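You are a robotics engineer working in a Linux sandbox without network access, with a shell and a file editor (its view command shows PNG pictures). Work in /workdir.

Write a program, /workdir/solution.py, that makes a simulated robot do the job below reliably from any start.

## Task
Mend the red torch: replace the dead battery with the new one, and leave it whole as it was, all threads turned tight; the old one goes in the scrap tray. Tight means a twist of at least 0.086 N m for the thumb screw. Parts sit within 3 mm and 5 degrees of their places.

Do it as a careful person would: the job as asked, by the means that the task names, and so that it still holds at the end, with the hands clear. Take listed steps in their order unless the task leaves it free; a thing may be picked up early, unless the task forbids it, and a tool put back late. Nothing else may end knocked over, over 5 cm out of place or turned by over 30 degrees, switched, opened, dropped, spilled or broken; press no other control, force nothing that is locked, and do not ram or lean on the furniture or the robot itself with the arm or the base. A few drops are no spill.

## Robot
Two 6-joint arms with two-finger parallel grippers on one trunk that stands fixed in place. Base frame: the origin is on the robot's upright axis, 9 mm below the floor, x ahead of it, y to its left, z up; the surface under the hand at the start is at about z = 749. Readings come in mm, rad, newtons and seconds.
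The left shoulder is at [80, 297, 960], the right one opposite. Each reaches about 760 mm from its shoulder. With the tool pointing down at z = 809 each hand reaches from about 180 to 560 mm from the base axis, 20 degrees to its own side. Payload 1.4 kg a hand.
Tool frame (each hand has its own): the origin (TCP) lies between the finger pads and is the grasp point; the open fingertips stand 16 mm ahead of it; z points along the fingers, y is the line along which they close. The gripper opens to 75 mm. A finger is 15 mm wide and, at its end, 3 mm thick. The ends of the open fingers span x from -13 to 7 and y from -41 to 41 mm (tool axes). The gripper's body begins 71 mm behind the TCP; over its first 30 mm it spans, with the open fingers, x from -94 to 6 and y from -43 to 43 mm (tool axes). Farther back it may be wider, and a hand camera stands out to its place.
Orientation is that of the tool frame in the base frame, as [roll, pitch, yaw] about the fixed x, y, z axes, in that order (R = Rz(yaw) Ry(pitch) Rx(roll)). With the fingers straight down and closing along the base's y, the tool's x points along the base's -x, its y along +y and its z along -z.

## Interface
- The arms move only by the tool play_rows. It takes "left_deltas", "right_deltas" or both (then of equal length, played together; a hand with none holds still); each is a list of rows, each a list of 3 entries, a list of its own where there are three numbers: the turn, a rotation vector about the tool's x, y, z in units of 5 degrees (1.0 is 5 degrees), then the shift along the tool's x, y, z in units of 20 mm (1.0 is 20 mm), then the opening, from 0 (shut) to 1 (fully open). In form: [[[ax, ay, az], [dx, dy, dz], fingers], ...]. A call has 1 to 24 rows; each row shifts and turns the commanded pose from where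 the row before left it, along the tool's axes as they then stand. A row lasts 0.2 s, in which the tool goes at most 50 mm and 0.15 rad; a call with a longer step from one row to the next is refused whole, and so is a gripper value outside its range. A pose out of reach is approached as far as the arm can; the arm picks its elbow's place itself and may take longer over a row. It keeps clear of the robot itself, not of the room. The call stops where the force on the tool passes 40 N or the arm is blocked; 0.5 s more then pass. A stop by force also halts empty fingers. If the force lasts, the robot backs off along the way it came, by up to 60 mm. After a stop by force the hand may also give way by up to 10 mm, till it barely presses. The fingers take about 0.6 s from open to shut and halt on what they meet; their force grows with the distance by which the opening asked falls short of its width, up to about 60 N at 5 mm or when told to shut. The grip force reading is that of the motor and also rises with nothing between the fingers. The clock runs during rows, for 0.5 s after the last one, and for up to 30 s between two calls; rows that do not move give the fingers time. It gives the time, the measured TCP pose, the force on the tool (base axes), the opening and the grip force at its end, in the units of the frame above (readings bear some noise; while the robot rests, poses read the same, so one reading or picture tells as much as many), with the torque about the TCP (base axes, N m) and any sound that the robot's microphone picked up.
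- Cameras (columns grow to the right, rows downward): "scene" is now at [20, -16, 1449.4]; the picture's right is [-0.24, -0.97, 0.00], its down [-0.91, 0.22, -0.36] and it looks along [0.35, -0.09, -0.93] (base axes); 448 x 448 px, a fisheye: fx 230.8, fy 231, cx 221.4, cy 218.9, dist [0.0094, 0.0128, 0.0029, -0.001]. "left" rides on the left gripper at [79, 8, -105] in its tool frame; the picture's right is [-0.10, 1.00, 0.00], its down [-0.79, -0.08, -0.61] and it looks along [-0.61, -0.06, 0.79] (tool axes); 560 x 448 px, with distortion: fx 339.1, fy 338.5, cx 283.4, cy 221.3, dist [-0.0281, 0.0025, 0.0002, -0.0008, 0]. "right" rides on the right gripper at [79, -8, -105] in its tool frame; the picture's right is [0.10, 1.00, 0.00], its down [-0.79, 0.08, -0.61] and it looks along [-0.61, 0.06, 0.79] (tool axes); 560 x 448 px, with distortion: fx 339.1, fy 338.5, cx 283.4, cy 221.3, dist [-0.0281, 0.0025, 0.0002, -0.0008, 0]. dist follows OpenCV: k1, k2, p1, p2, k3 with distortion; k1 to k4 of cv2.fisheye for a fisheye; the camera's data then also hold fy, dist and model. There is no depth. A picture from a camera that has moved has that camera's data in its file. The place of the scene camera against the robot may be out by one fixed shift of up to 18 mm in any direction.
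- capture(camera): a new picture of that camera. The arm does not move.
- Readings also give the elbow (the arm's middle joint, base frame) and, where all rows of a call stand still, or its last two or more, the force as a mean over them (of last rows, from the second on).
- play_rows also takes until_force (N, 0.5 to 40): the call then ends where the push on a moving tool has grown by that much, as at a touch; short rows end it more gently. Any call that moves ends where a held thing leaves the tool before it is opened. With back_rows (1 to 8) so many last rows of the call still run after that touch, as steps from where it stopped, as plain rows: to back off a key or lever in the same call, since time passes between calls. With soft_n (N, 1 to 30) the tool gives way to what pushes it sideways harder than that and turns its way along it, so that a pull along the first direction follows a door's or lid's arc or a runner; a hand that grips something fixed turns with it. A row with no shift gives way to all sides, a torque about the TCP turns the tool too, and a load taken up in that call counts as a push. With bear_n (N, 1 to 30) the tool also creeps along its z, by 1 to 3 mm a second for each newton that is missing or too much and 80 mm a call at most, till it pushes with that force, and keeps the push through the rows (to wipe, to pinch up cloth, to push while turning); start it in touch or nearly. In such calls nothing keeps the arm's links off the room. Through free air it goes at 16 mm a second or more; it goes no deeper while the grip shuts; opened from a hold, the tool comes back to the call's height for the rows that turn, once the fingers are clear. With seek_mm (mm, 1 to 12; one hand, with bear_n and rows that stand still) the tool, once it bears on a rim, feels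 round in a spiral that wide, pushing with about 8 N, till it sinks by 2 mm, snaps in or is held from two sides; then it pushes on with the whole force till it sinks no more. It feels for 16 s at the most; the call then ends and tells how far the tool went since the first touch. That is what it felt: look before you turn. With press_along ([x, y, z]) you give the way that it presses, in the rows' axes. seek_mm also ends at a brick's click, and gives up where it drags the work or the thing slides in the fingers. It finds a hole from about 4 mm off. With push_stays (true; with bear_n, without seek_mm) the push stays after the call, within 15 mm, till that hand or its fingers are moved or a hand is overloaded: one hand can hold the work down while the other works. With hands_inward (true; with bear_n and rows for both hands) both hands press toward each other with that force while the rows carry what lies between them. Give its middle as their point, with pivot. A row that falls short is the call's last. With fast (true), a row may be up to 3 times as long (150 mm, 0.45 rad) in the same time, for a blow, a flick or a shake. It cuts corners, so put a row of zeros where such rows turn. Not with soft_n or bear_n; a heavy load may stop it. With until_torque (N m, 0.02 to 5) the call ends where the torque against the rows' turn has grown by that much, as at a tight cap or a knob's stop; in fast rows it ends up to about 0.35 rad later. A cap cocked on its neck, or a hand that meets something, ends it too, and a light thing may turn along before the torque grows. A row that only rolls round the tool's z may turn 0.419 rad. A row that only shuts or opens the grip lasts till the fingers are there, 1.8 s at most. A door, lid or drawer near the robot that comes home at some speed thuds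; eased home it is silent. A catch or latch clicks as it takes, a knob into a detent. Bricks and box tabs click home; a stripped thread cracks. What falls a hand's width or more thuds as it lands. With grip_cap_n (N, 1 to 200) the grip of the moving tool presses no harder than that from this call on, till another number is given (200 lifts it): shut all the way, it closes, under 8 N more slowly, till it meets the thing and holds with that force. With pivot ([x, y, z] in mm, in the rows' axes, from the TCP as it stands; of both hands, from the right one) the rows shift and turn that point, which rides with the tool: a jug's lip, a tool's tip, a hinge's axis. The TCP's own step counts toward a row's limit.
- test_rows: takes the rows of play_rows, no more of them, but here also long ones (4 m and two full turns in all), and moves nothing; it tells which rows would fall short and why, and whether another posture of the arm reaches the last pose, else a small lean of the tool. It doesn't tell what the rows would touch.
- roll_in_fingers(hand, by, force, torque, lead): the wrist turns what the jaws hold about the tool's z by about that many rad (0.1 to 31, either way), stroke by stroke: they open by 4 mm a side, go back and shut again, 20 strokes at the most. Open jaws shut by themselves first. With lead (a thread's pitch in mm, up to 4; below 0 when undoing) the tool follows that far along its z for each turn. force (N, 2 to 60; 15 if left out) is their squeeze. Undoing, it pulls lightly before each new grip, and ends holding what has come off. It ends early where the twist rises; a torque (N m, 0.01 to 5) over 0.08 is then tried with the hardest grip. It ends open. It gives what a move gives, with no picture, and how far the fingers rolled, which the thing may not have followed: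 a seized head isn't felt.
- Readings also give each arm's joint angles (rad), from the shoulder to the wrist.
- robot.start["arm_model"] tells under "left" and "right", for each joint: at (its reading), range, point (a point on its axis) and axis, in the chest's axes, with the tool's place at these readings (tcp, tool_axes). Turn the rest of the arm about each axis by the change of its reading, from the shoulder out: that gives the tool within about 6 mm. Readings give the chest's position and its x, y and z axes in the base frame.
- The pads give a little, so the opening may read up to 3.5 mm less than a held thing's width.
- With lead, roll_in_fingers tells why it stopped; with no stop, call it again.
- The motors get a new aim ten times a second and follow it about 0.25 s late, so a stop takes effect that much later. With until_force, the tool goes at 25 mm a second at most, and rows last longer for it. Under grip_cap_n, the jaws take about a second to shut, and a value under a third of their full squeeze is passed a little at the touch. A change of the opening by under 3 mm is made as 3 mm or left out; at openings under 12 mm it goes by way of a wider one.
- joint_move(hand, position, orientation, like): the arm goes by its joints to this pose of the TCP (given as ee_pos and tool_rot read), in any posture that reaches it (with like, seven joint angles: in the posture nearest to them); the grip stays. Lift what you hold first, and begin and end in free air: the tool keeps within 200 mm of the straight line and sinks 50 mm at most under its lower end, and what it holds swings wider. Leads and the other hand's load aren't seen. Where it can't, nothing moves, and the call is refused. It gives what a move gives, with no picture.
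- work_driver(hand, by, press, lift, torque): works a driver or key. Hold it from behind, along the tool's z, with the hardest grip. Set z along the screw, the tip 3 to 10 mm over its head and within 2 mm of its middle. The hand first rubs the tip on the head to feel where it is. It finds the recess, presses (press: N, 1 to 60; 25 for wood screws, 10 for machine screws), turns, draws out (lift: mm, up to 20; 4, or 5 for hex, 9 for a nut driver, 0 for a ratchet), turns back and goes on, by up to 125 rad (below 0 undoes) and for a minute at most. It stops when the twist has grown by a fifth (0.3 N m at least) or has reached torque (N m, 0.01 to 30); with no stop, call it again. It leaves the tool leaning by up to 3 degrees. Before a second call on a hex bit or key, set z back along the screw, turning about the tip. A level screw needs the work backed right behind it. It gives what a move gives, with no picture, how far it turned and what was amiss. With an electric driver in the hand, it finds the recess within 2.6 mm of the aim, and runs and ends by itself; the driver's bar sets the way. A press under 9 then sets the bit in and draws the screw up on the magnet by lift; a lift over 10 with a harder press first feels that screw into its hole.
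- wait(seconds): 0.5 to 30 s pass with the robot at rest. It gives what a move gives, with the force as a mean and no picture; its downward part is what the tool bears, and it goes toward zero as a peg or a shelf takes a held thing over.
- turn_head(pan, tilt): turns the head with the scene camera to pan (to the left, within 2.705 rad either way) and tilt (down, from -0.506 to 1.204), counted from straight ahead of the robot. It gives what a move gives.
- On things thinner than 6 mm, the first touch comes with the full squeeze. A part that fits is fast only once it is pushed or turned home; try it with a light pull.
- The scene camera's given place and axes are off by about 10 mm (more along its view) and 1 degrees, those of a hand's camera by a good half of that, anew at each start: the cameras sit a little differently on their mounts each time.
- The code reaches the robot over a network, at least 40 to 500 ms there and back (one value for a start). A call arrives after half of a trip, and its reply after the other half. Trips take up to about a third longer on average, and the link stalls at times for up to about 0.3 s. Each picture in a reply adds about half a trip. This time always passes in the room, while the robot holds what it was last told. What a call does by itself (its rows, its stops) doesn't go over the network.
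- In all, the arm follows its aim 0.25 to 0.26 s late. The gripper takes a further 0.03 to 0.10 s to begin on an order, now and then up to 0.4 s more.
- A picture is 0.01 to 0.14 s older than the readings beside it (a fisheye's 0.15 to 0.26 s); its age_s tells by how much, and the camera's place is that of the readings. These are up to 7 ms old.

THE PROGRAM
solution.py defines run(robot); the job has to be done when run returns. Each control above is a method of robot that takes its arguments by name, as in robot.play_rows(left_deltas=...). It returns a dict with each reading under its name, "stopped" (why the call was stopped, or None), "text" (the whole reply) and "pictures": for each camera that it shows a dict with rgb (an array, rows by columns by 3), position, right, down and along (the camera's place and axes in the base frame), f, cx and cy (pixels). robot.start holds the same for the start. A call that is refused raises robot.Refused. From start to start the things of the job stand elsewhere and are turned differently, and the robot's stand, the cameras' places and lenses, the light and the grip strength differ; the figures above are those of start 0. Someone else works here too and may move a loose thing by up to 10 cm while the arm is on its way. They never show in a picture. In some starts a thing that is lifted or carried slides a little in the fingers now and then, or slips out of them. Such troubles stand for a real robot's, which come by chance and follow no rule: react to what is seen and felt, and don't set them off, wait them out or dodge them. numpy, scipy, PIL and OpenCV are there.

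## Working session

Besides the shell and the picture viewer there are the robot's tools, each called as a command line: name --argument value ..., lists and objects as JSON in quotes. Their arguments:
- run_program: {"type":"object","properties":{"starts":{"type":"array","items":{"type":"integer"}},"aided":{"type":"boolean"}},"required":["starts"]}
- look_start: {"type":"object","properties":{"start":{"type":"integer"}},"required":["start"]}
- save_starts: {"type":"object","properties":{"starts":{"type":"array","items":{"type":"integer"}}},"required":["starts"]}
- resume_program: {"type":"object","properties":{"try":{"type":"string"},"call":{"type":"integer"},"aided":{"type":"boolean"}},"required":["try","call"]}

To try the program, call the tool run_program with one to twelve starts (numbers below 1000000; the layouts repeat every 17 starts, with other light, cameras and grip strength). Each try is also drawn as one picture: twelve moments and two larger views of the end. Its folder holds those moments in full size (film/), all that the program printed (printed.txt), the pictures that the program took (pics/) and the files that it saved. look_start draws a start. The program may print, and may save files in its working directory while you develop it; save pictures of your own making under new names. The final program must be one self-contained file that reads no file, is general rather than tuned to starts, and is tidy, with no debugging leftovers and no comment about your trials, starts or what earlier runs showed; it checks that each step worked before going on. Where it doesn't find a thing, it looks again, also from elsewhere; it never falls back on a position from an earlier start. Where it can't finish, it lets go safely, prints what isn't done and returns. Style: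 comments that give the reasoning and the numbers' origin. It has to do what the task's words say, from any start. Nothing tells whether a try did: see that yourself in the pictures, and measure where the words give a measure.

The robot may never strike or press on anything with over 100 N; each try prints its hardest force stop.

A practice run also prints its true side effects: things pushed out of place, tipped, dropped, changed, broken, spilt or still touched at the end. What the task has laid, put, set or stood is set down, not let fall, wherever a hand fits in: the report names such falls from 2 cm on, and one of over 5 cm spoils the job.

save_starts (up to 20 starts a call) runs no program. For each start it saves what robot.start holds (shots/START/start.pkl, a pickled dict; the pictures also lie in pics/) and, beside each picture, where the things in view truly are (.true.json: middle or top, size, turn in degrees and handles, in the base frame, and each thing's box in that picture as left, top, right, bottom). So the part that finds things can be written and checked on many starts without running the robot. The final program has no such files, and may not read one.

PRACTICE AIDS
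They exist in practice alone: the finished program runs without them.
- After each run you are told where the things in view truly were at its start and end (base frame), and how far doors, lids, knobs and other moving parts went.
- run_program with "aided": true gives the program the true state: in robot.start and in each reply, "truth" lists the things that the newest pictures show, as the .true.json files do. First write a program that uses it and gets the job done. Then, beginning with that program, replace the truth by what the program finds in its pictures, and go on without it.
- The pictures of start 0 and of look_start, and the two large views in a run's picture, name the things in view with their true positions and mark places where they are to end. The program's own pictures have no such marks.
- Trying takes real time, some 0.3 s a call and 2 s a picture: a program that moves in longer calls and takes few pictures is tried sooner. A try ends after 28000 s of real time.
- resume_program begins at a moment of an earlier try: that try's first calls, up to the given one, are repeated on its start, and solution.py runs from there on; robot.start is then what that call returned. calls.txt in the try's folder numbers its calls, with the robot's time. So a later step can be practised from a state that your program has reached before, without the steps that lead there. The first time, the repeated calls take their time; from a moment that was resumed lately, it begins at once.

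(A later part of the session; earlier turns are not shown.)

View /workdir/dev/m_scene0.png

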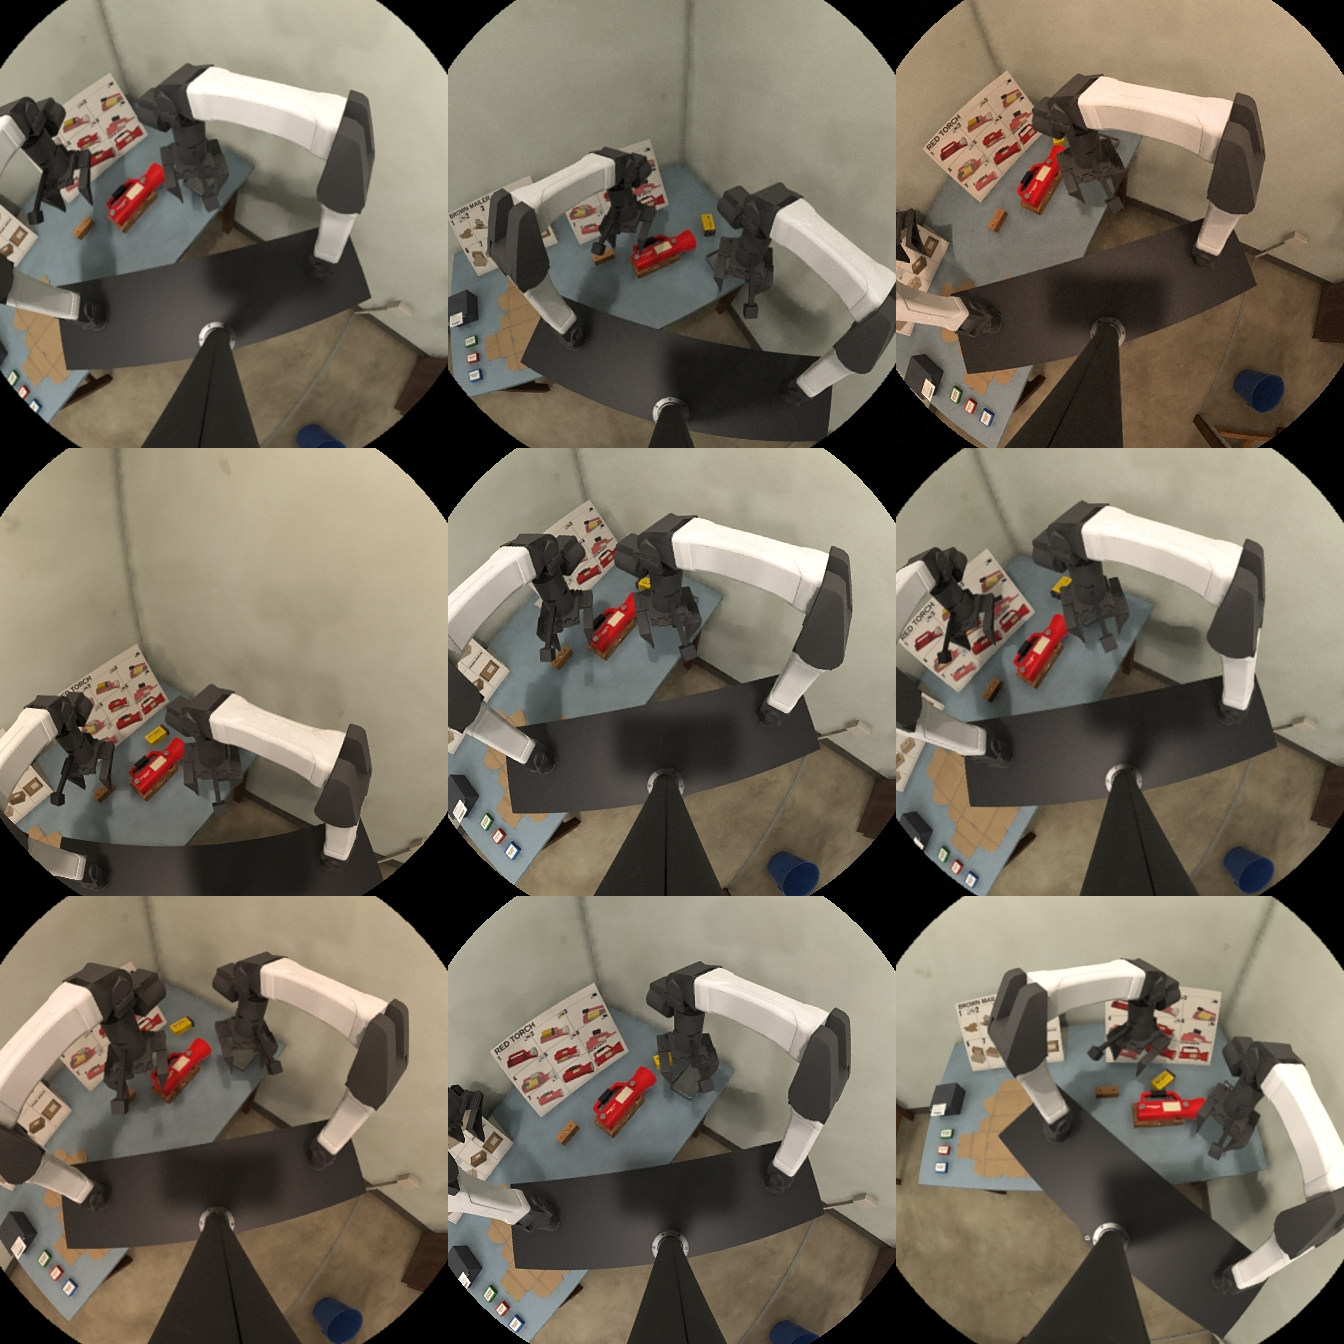

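View /workdir/dev/m_scene1.png

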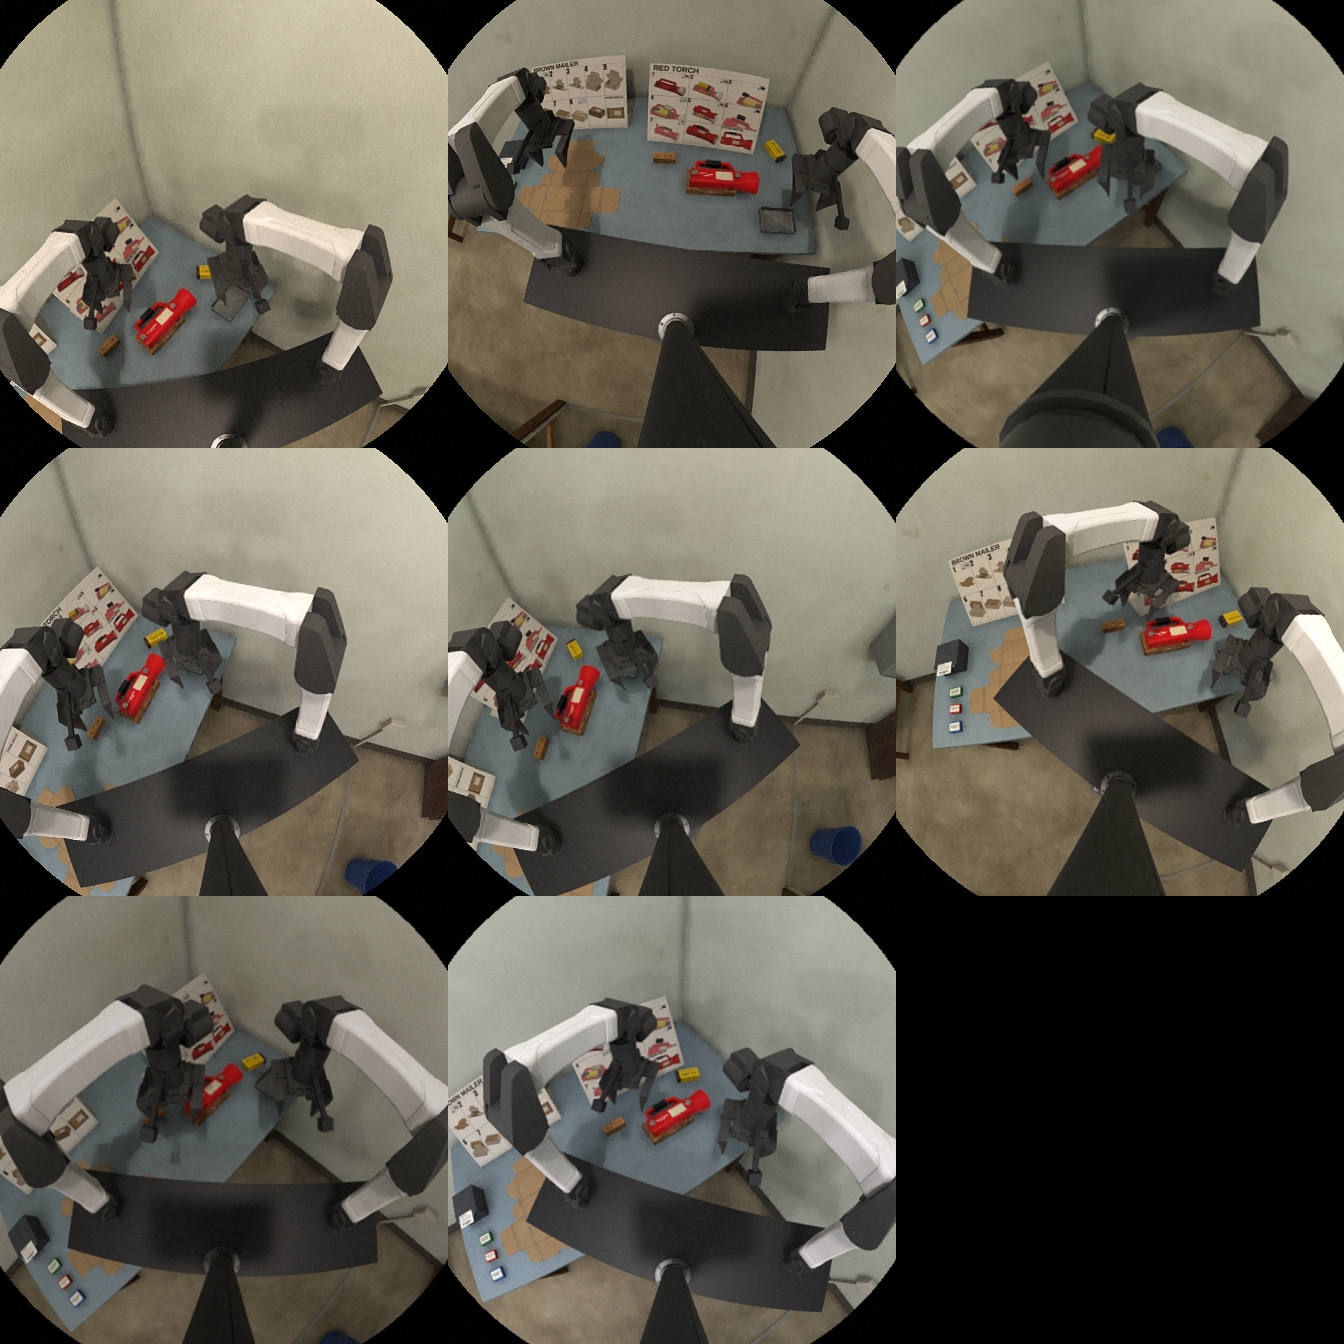

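```bash
cd /workdir && cat > dev/lib0.py <<'E'
import numpy as np, cv2, pickle, time
from scipy.spatial.transform import Rotation as Rot
np.set_printoptions(precision=2, suppress=True, linewidth=160)
def Rz(a): return Rot.from_euler('z',a).as_matrix()
def Ry(a): return Rot.from_euler('y',a).as_matrix()
def Rx(a): return Rot.from_euler('x',a).as_matrix()
DOWN=np.diag([-1.,1,-1])
def tool(yaw,pitch=0): # pitch>0 fingers point forward
    return Rz(np.radians(yaw))@Ry(-np.radians(pitch))@DOWN
class Bot:
    def __init__(s,robot):
        s.r=robot; s.last=robot.start; s.log=[]
    def pose(s,h):
        return np.array(s.last[h+'_ee_pos'],float), Rot.from_euler('xyz',s.last[h+'_tool_rot']).as_matrix()
    def call(s,name,**k):
        o=getattr(s.r,name)(**k)
        s.last={**s.last,**o}
        return o
    def show(s,h,tag=''):
        l=s.last
        print(tag,'t',l['clock'],h,l[h+'_ee_pos'],l[h+'_tool_rot'],'F',l[h+'_wrist_force'],'M',l[h+'_moment'],'op',l[h+'_opening'],l[h+'_grip_force'],'q',l[h+'_joint angles'],l['stopped'])
    def rows(s,p0,R0,p1,R1,g,v=30,w=0.12):
        rv=Rot.from_matrix(R0.T@R1).as_rotvec()
        n=int(max(1,np.ceil(np.linalg.norm(p1-p0)/v),np.ceil(np.linalg.norm(rv)/w)))
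        out=[];R=R0
        for i in range(n):
            out.append([list(np.degrees(rv/n)/5),list(R.T@(p1-p0)/n/20),g])
            R=R@Rot.from_rotvec(rv/n).as_matrix()
        return out
    def move(s,h,p,R,g=1.0,v=30,**k):
        p0,R0=s.pose(h)
        rows=s.rows(p0,R0,np.array(p,float),R,g,v)
        for i in range(0,len(rows),24):
            o=s.call('play_rows',**{h+'_deltas':rows[i:i+24]},**k)
        p0,R0=s.pose(h)
        print('err',p0-p,np.degrees(Rot.from_matrix(R0@R.T).as_rotvec()), list(o.get('pictures',{})))
        s.show(h)
        return o
E
cat dev/lib0.py > solution.py; cat >> solution.py <<'E'
def run(robot):
    b=Bot(robot)
    print([a for a in dir(robot) if not a.startswith('_')])
    CAM=np.array([79,8,-105.])
    def look(tgt,yaw,pitch,dist,up=0):
        R=tool(yaw,pitch)
        a=R@(np.array([-0.61,-0.06,0.79])-up*np.array([-0.79,-0.08,-0.61])); a/=np.linalg.norm(a)
        p=np.array(tgt)-a*dist-R@CAM
        o=b.move('left',p,R)
        o=b.call('capture',camera='left')
        return o
    o=b.move('right',[280,-250,1000],tool(0))
    print(o['text'])
    c=np.array([694,335,882.]); u=Rz(np.radians(-57))[:,0]; n=Rz(np.radians(-57))[:,1]; w=n*0.57+np.array([0,0,0.82])
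    o=look(c,33,35,420,0.25); print(o['text'])
    for j in (90,-20):
      for i in (-120,0,120):
        look(c+u*i+w*j,33,30,240,0.25)
    for i in (-120,0,120):
        look(c+u*i-w*100,33,20,240,0.25)
    look([442,164,809],39,-10,260,0.3)
    look([442,164,809],39,30,260,0.3)
    look([442,164,809],-51,0,260,0.3)
    look([340,370,760],0,0,220,0.3)
    b.call('capture',camera='scene')
E
```

```text
(no output)
```

run_program --starts '[0]' --aided true

```text
start 0: the program ran to its end; ended at 32 s after 30 calls; force stops 0; side effects: none; picture: runs/003_start0/film.png
truly, at the start (base frame, mm): new battery middle [600.0, -52.0, 764.0], turned -117.0 degrees; case cover middle [442.0, 164.0, 809.0], turned -51.0 degrees; grip clip middle [456.0, 222.0, 793.0], turned -51.0 degrees; thumb screw middle [366.0, 234.0, 808.0], turned -51.0 degrees; scrap tray top [459.0, -76.0, 753.0], turned -51.0 degrees; torch body middle [442.0, 164.0, 786.0], turned -51.0 degrees; scrap tray middle [459.0, -76.0, 762.0], turned -51.0 degrees; leaflet middle [694.0, 335.0, 882.0], turned -57.0 degrees; brown mailer right lid wing middle [196.0, 575.0, 751.0], turned to 0.0 degrees (shut 90.0, open 0.0)
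truly, at the end (base frame, mm): new battery middle [600.0, -52.0, 764.0], turned -117.0 degrees; case cover middle [442.0, 164.0, 809.0], turned -51.0 degrees; grip clip middle [456.0, 222.0, 793.0], turned -51.0 degrees; thumb screw middle [366.0, 234.0, 808.0], turned -51.0 degrees; thumb screw middle [456.0, 124.0, 808.0], turned -51.0 degrees; scrap tray top [459.0, -76.0, 753.0], turned -51.0 degrees; torch body middle [442.0, 164.0, 786.0], turned -51.0 degrees; scrap tray middle [459.0, -76.0, 762.0], turned -51.0 degrees; leaflet middle [694.0, 335.0, 882.0], turned -57.0 degrees; brown mailer lid middle [136.0, 649.0, 751.0], turned to -0.0 degrees (shut 90.0, open 0.0); brown mailer back wall middle [73.0, 597.0, 751.0], turned to -0.0 degrees (shut 90.0, open 0.0); brown mailer tuck flap middle [196.0, 698.0, 751.0], turned to -0.0 degrees (shut 90.0, open 0.0); brown mailer middle [9.0, 544.0, 751.0], turned -51.0 degrees; brown mailer front wall middle [-55.0, 492.0, 751.0], turned to 0.0 degrees (shut 90.0, open 0.0)
truly, parts that move: brown mailer right lid wing turns from 90 (shut) to 0 (open) degrees: 0 at the start, 0 to 0 on the way, 0 at the end; brown mailer lid turns from 90 (shut) to 0 (open) degrees: -0 at the start, -0 to -0 on the way, -0 at the end; brown mailer back wall turns from 90 (shut) to 0 (open) degrees: -0 at the start, -0 to -0 on the way, -0 at the end; brown mailer front wall turns from 90 (shut) to 0 (open) degrees: 0 at the start, 0 to 0 on the way, 0 at the end; brown mailer tuck flap turns from 90 (shut) to 0 (open) degrees: -0 at the start, -0 to -0 on the way, -0 at the end
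, 1052.7] [-3.14, 0.568, -2.558] F [-1.6, -0.4, 0.7] M [0.04, -0.02, 0.0] op 75.0 0.0 q [-0.016, 0.866, 0.0, 0.304, 1.478, 1.862, 0.492] None
err [-178.7   111.42    6.15] [ 1.33 -2.17  0.39] []
 t 9.1 left [562.4, 335.5, 1052.7] [-3.14, 0.568, -2.558] F [0.5, 0.0, -0.7] M [-0.01, 0.01, 0.03] op 75.0 0.0 q [-0.016, 0.88, 0.0, 0.278, 1.491, 1.862, 0.492] None
err [ 0.7  -2.32 -2.95] [-0.11  0.31 -0.26] []
 t 11.0 left [558.5, 388.9, 953.4] [3.14, 0.518, -2.571] F [-5.8, -1.2, 0.0] M [0.06, 0.04, 0.07] op 75.0 0.1 q [-0.14, 0.653, 0.0, 1.096, 0.915, 1.78, 0.38] None
err [-11.16  11.72  -1.95] [-0.26  0.08 -0.52] []
 t 13.3 left [612.0, 302.3, 954.4] [-3.138, 0.52, -2.573] F [-4.0, -0.3, 1.0] M [-0.03, -0.05, -0.03] op 75.0 0.0 q [0.042, 1.094, 0.0, 0.279, 1.328, 1.857, 0.545] None
err [-76.62 111.76  -1.65] [-0.26  0.08 -0.41] []
 t 14.6 left [611.9, 301.7, 954.7] [-3.138, 0.52, -2.571] F [-0.4, -0.2, -0.8] M [-0.03, 0.07, -0.05] op 75.0 0.0 q [0.042, 1.107, 0.0, 0.255, 1.34, 1.857, 0.546] None
err [-0.6  -3.46 -3.11] [0.23 0.5  0.49] []
 t 16.6 left [533.1, 372.1, 898.8] [3.133, 0.344, -2.56] F [10.4, 1.2, 0.9] M [0.03, 0.02, 0.03] op 75.0 0.2 q [-0.136, 0.709, 0.0, 1.18, 0.942, 1.724, 0.422] None
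err [-1.95  8.98  9.69] [ 0.02 -1.28 -0.45] []
 t 18.5 left [597.1, 283.9, 911.6] [-3.129, 0.368, -2.569] F [-5.0, 0.1, -0.5] M [-0.02, -0.1, -0.02] op 75.0 0.0 q [0.047, 1.143, 0.0, 0.332, 1.356, 1.772, 0.586] None
err [-68.11 108.02   7.29] [-0.02 -0.82 -0.48] []
 t 19.8 left [596.3, 282.3, 909.2] [-3.133, 0.361, -2.571] F [-1.9, 0.6, -0.1] M [0.0, -0.05, -0.01] op 75.0 0.1 q [0.051, 1.164, 0.0, 0.295, 1.379, 1.772, 0.588] None
err [ 26.47  22.58 -13.47] [ 3.65 -4.53 -1.04] []
 t 22.3 left [475.7, 193.7, 933.5] [3.141, -0.073, -2.479] F [11.8, -0.4, 1.9] M [0.06, 0.06, -0.04] op 75.0 0.0 q [0.155, 0.857, 0.0, 0.805, 1.529, 1.518, 0.817] None
err [ 0.02 -2.62 -0.58] [-0.47 -0.26 -0.02] []
 t 24.4 left [378.5, 111.2, 920.6] [-3.131, 0.522, -2.456] F [3.6, -3.7, 0.9] M [-0.06, 0.1, -0.02] op 75.0 0.1 q [0.651, 0.3, 0.0, 1.719, 0.979, 2.073, 1.299] None
err [-0.94  0.8   3.47] [-0.07 -0.55  0.09] []
 t 28.3 left [433.0, 176.3, 950.1] [3.135, 0.007, 2.253] F [7.3, -2.9, 2.2] M [0.06, 0.03, 0.08] op 75.0 0.1 q [0.377, 0.637, 0.0, 1.101, 1.396, 1.573, -0.511] None
err [1.8 2.4 1.4] [ 0.26  0.63 -0.21] []
 t 31.0 left [342.1, 372.0, 861.7] [3.137, -0.011, 3.138] F [0.4, 0.4, 2.5] M [0.01, 0.07, -0.03] op 75.0 0.0 q [-0.213, 0.339, 0.0, 1.911, 0.901, 1.578, -0.216] None
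```

```bash
cd /workdir && ls runs/003_start0 runs/003_start0/pics; head -60 runs/003_start0/printed.txt | cut -c1-300; head -20 runs/003_start0/calls.txt | cut -c1-200
```

```text
runs/003_start0:
calls.txt
film
film.png
pics
printed.txt
solution.py

runs/003_start0/pics:
000_left.json
000_left.png
000_right.json
000_right.png
000_scene.json
000_scene.png
003_left.json
003_left.png
006_left.json
006_left.png
008_left.json
008_left.png
010_left.json
010_left.png
012_left.json
012_left.png
015_left.json
015_left.png
017_left.json
017_left.png
019_left.json
019_left.png
022_left.json
022_left.png
024_left.json
024_left.png
026_left.json
026_left.png
029_left.json
029_left.png
031_left.json
031_left.png
034_left.json
034_left.png
035_scene.json
035_scene.png
['Refused', 'start']
err [ 0.7  2.6 -0.3] [-0.21  0.11 -0.09] []
 t 2.1 right [280.7, -247.4, 999.7] [-3.138, -0.002, 3.14] F [5.1, 1.4, 2.5] M [-0.05, -0.01, -0.09] op 75.0 0.0 q [0.197, -0.005, 0.0, 1.754, 1.396, 1.574, 0.199] None
clock: 2.1
left_ee_pos: [305.9, 249.4, 1015.4]
left_tool_rot: [-3.139, -0.002, -3.14]
left_wrist_force: [-0.9, -1.1, -0.3]
left_moment: [-0.01, 0.02, 0.0]
left_opening: 75.0
left_grip_force: 0.0
left_joint angles: [0.171, 0.093, 0.0, 1.588, 1.463, 1.567, 0.173]
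left_elbow: [103.9, 292.2, 1223.1]
right_ee_pos: [280.7, -247.4, 999.7]
right_tool_rot: [-3.138, -0.002, 3.14]
right_wrist_force: [5.1, 1.4, 2.5]
right_moment: [-0.05, -0.01, -0.09]
right_opening: 75.0
right_grip_force: 0.0
right_joint angles: [0.197, -0.005, 0.0, 1.754, 1.396, 1.574, 0.199]
right_elbow: [78.0, -296.3, 1224.0]
right joints allow a turn about the tool's z of: [1.92, -2.443]
chest position: [-0.0, 0.1, 960.1]
chest axes: [[1.0, 0.0, 0.0], [0.0, 1.0, 0.0], [0.0, 0.0, 1.0]]
head pan, tilt: [-0.237, 1.201]
err [-2.3  -1.84  1.47] [-0.06 -0.05 -0.07] []
 t 4.2 left [491.4, 213.0, 1061.2] [-3.14, 0.611, -2.566] F [-9.1, 4.2, -5.6] M [-0.07, 0.01, -0.08] op 75.0 0.1 q [0.302, 0.45, 0.0, 0.986, 1.285, 2.026, 0.78] None
taken
err [-49.09 -89.47   2.45] [ 1.34 -1.55  0.37] []
 t 6.5 left [561.3, 335.9, 1049.0] [3.136, 0.559, -2.562] F [-4.8, -1.3, -3.4] M [0.05, -0.12, 0.04] op 75.0 0.0 q [-0.016, 0.848, 0.0, 0.354, 1.456, 1.862, 0.492] None
err [-113.65   10.98    6.15] [ 1.33 -2.17  0.39] []
 t 7.8 left [562.1, 335.7, 1052.7] [-3.14, 0.568, -2.558] F [-1.6, -0.4, 0.7] M [0.04, -0.02, 0.0] op 75.0 0.0 q [-0.016, 0.866, 0.0, 0.304, 1.478, 1.862, 0.492] None
err [-178.7   111.42    6.15] [ 1.33 -2.17  0.39] []
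 t 9.1 left [562.4, 335.5, 1052.7] [-3.14, 0.568, -2.558] F [0.5, 0.0, -0.7] M [-0.01, 0.01, 0.03] op 75.0 0.0 q [-0.016, 0.88, 0.0, 0.278, 1.491, 1.862, 0.492] None
err [ 0.7  -2.32 -2.95] [-0.11  0.31 -0.26] []
 t 11.0 left [558.5, 388.9, 953.4] [3.14, 0.518, -2.571] F [-5.8, -1.2, 0.0] M [0.06, 0.04, 0.07] op 75.0 0.1 q [-0.14, 0.653, 0.0, 1.096, 0.915, 1.78, 0.38] None
err [-11.16  11.72  -1.95] [-0.26  0.08 -0.52] []
 t 13.3 left [612.0, 302.3, 954.4] [-3.138, 0.52, -2.573] F [-4.0, -0.3, 1.0] M [-0.03, -0.05, -0.03] op 75.0 0.0 q [0.042, 1.094, 0.0, 0.279, 1.328, 1.857, 0.545] None
err [-76.62 111.76  -1.65] [-0.26  0.08 -0.41] []
 t 14.6 left [611.9, 301.7, 954.7] [-3.138, 0.52, -2.571] F [-0.4, -0.2, -0.8] M [-0.03, 0.07, -0.05] op 75.0 0.0 q [0.042, 1.107, 0.0, 0.255, 1.34, 1.857, 0.546] None
err [-0.6  -3.46 -3.11] [0.23 0.5  0.49] []
 t 16.6 left [533.1, 372.1, 898.8] [3.133, 0.344, -2.56] F [10.4, 1.2, 0.9] M [0.03, 0.02, 0.03] op 75.0 0.2 q [-0.136, 0.709, 0.0, 1.18, 0.942, 1.724, 0.422] None
err [-1.95  8.98  9.69] [ 0.02 -1.28 -0.45] []
 t 18.5 left [597.1, 283.9, 911.6] [-3.129, 0.368, -2.569] F [-5.0, 0.1, -0.5] M [-0.02, -0.1, -0.02] op 75.0 0.0 q [0.047, 1.143, 0.0, 0.332, 1.356, 1.772, 0.586] None
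err [-68.11 108.02   7.29] [-0.02 -0.82 -0.48] []
 t 19.8 left [596.3, 282.3, 909.2] [-3.133, 0.361, -2.571] F [-1.9, 0.6, -0.1] M [0.0, -0.05, -0.01] op 75.0 0.1 q [0.051, 1.164, 0.0, 0.295, 1.379, 1.772, 0.588] None
err [ 26.47  22.58 -13.47] [ 3.65 -4.53 -1.04] []
 t 22.3 left [475.7, 193.7, 933.5] [3.141, -0.073, -2.479] F [11.8, -0.4, 1.9] M [0.06, 0.06, -0.04] op 75.0 0.0 q [0.155, 0.857, 0.0, 0.805, 1.529, 1.518, 0.817] None
err [ 0.02 -2.62 -0.58] [-0.47 -0.26 -0.02] []
 t 24.4 left [378.5, 111.2, 920.6] [-3.131, 0.522, -2.456] F [3.6, -3.7, 0.9] M [-0.06, 0.1, -0.02] op 75.0 0.1 q [0.651, 0.3, 0.0, 1.719, 0.979, 2.073, 1.299] None
err [-0.94  0.8   3.47] [-0.07 -0.55  0.09] []
 t 28.3 left [433.0, 176.3, 950.1] [3.135, 0.007, 2.253] F [7.3, -2.9, 2.2] M [0.06, 0.03, 0.08] op 75.0 0.1 q [0.377, 0.637, 0.0, 1.101, 1.396, 1.573, -0.511] None
err [1.8 2.4 1.4] [ 0.26  0.63 -0.21] []
 t 31.0 left [342.1, 372.0, 861.7] [3.137, -0.011, 3.138] F [0.4, 0.4, 2.5] M [0.01, 0.07, -0.03] op 75.0 0.0 q [-0.213, 0.339, 0.0, 1.911, 0.901, 1.578, -0.216] None
1 2.1 s play_rows
2 4.2 s play_rows
3 4.5 s capture
4 6.5 s play_rows
5 6.8 s capture
6 7.8 s play_rows
7 8.1 s capture
8 9.1 s play_rows
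9 9.4 s capture
10 11.0 s play_rows
11 11.3 s capture
12 13.3 s play_rows
13 13.6 s capture
14 14.6 s play_rows
15 14.9 s capture
16 16.6 s play_rows
17 16.8 s capture
18 18.5 s play_rows
19 18.7 s capture
20 19.8 s play_rows
```

View /workdir/runs/003_start0/film.png

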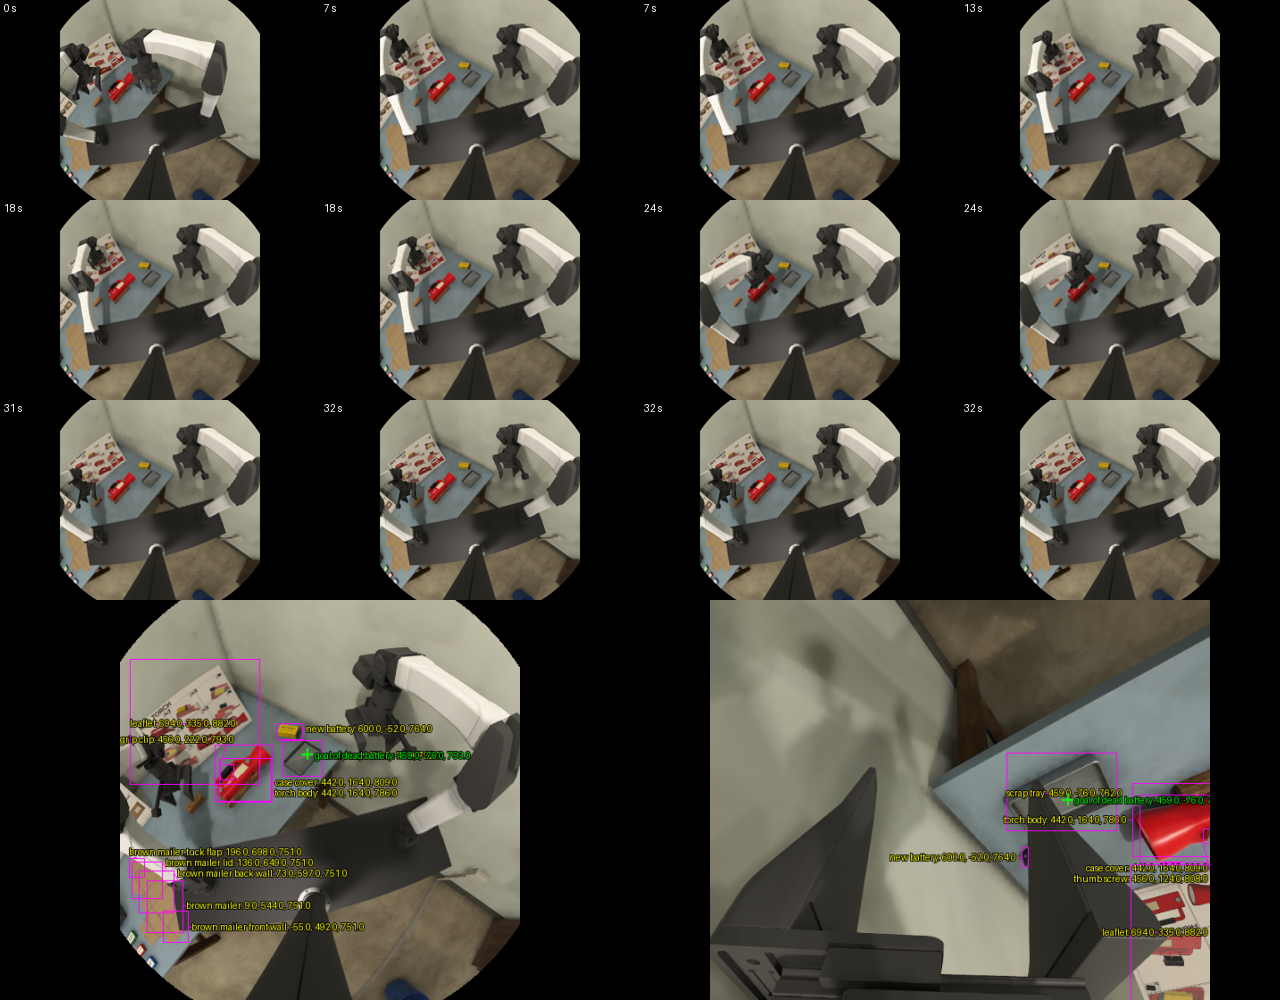

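```bash
cd /workdir && cat > dev/mont.py <<'E'
import sys,cv2,numpy as np,glob,argparse,os
a=argparse.ArgumentParser(); a.add_argument('files',nargs='+'); a.add_argument('-c',type=int,default=2); a.add_argument('-s',type=float,default=1); a.add_argument('-r',action='store_true'); a.add_argument('-o',default='dev/m.png'); a.add_argument('--crop',type=int,nargs=4); a.add_argument('-g',type=float,default=1)
a=a.parse_args()
L=[]
for f in a.files:
    im=cv2.imread(f)
    if a.crop: im=im[a.crop[1]:a.crop[3],a.crop[0]:a.crop[2]]
    if a.r: im=im[::-1,::-1]
    if a.g!=1: im=(255*(im/255.)**a.g).astype(np.uint8)
    im=cv2.resize(im,None,fx=a.s,fy=a.s,interpolation=cv2.INTER_CUBIC if a.s>1 else cv2.INTER_AREA)
    t=f.split('/'); t=(t[1][-8:]+' ' if len(t)>2 else '')+os.path.basename(f)[:-4]
    cv2.putText(im,t,(3,12),0,0.4,(0,255,255),1)
    L.append(im)
H=max(i.shape[0] for i in L);W=max(i.shape[1] for i in L)
L=[cv2.copyMakeBorder(i,0,H-i.shape[0],0,W-i.shape[1],0) for i in L]
while len(L)%a.c: L.append(L[0]*0)
cv2.imwrite(a.o,np.vstack([np.hstack(L[i:i+a.c]) for i in range(0,len(L),a.c)]))
E
P=runs/003_start0/pics; python3 dev/mont.py -r -s 1.5 $P/003_left.png $P/012_left.png $P/015_left.png $P/019_left.png; python3 dev/mont.py -r -s 1.5 -o dev/m2.png $P/026_left.png $P/029_left.png $P/031_left.png $P/034_left.png
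```

```text
(no output)
```

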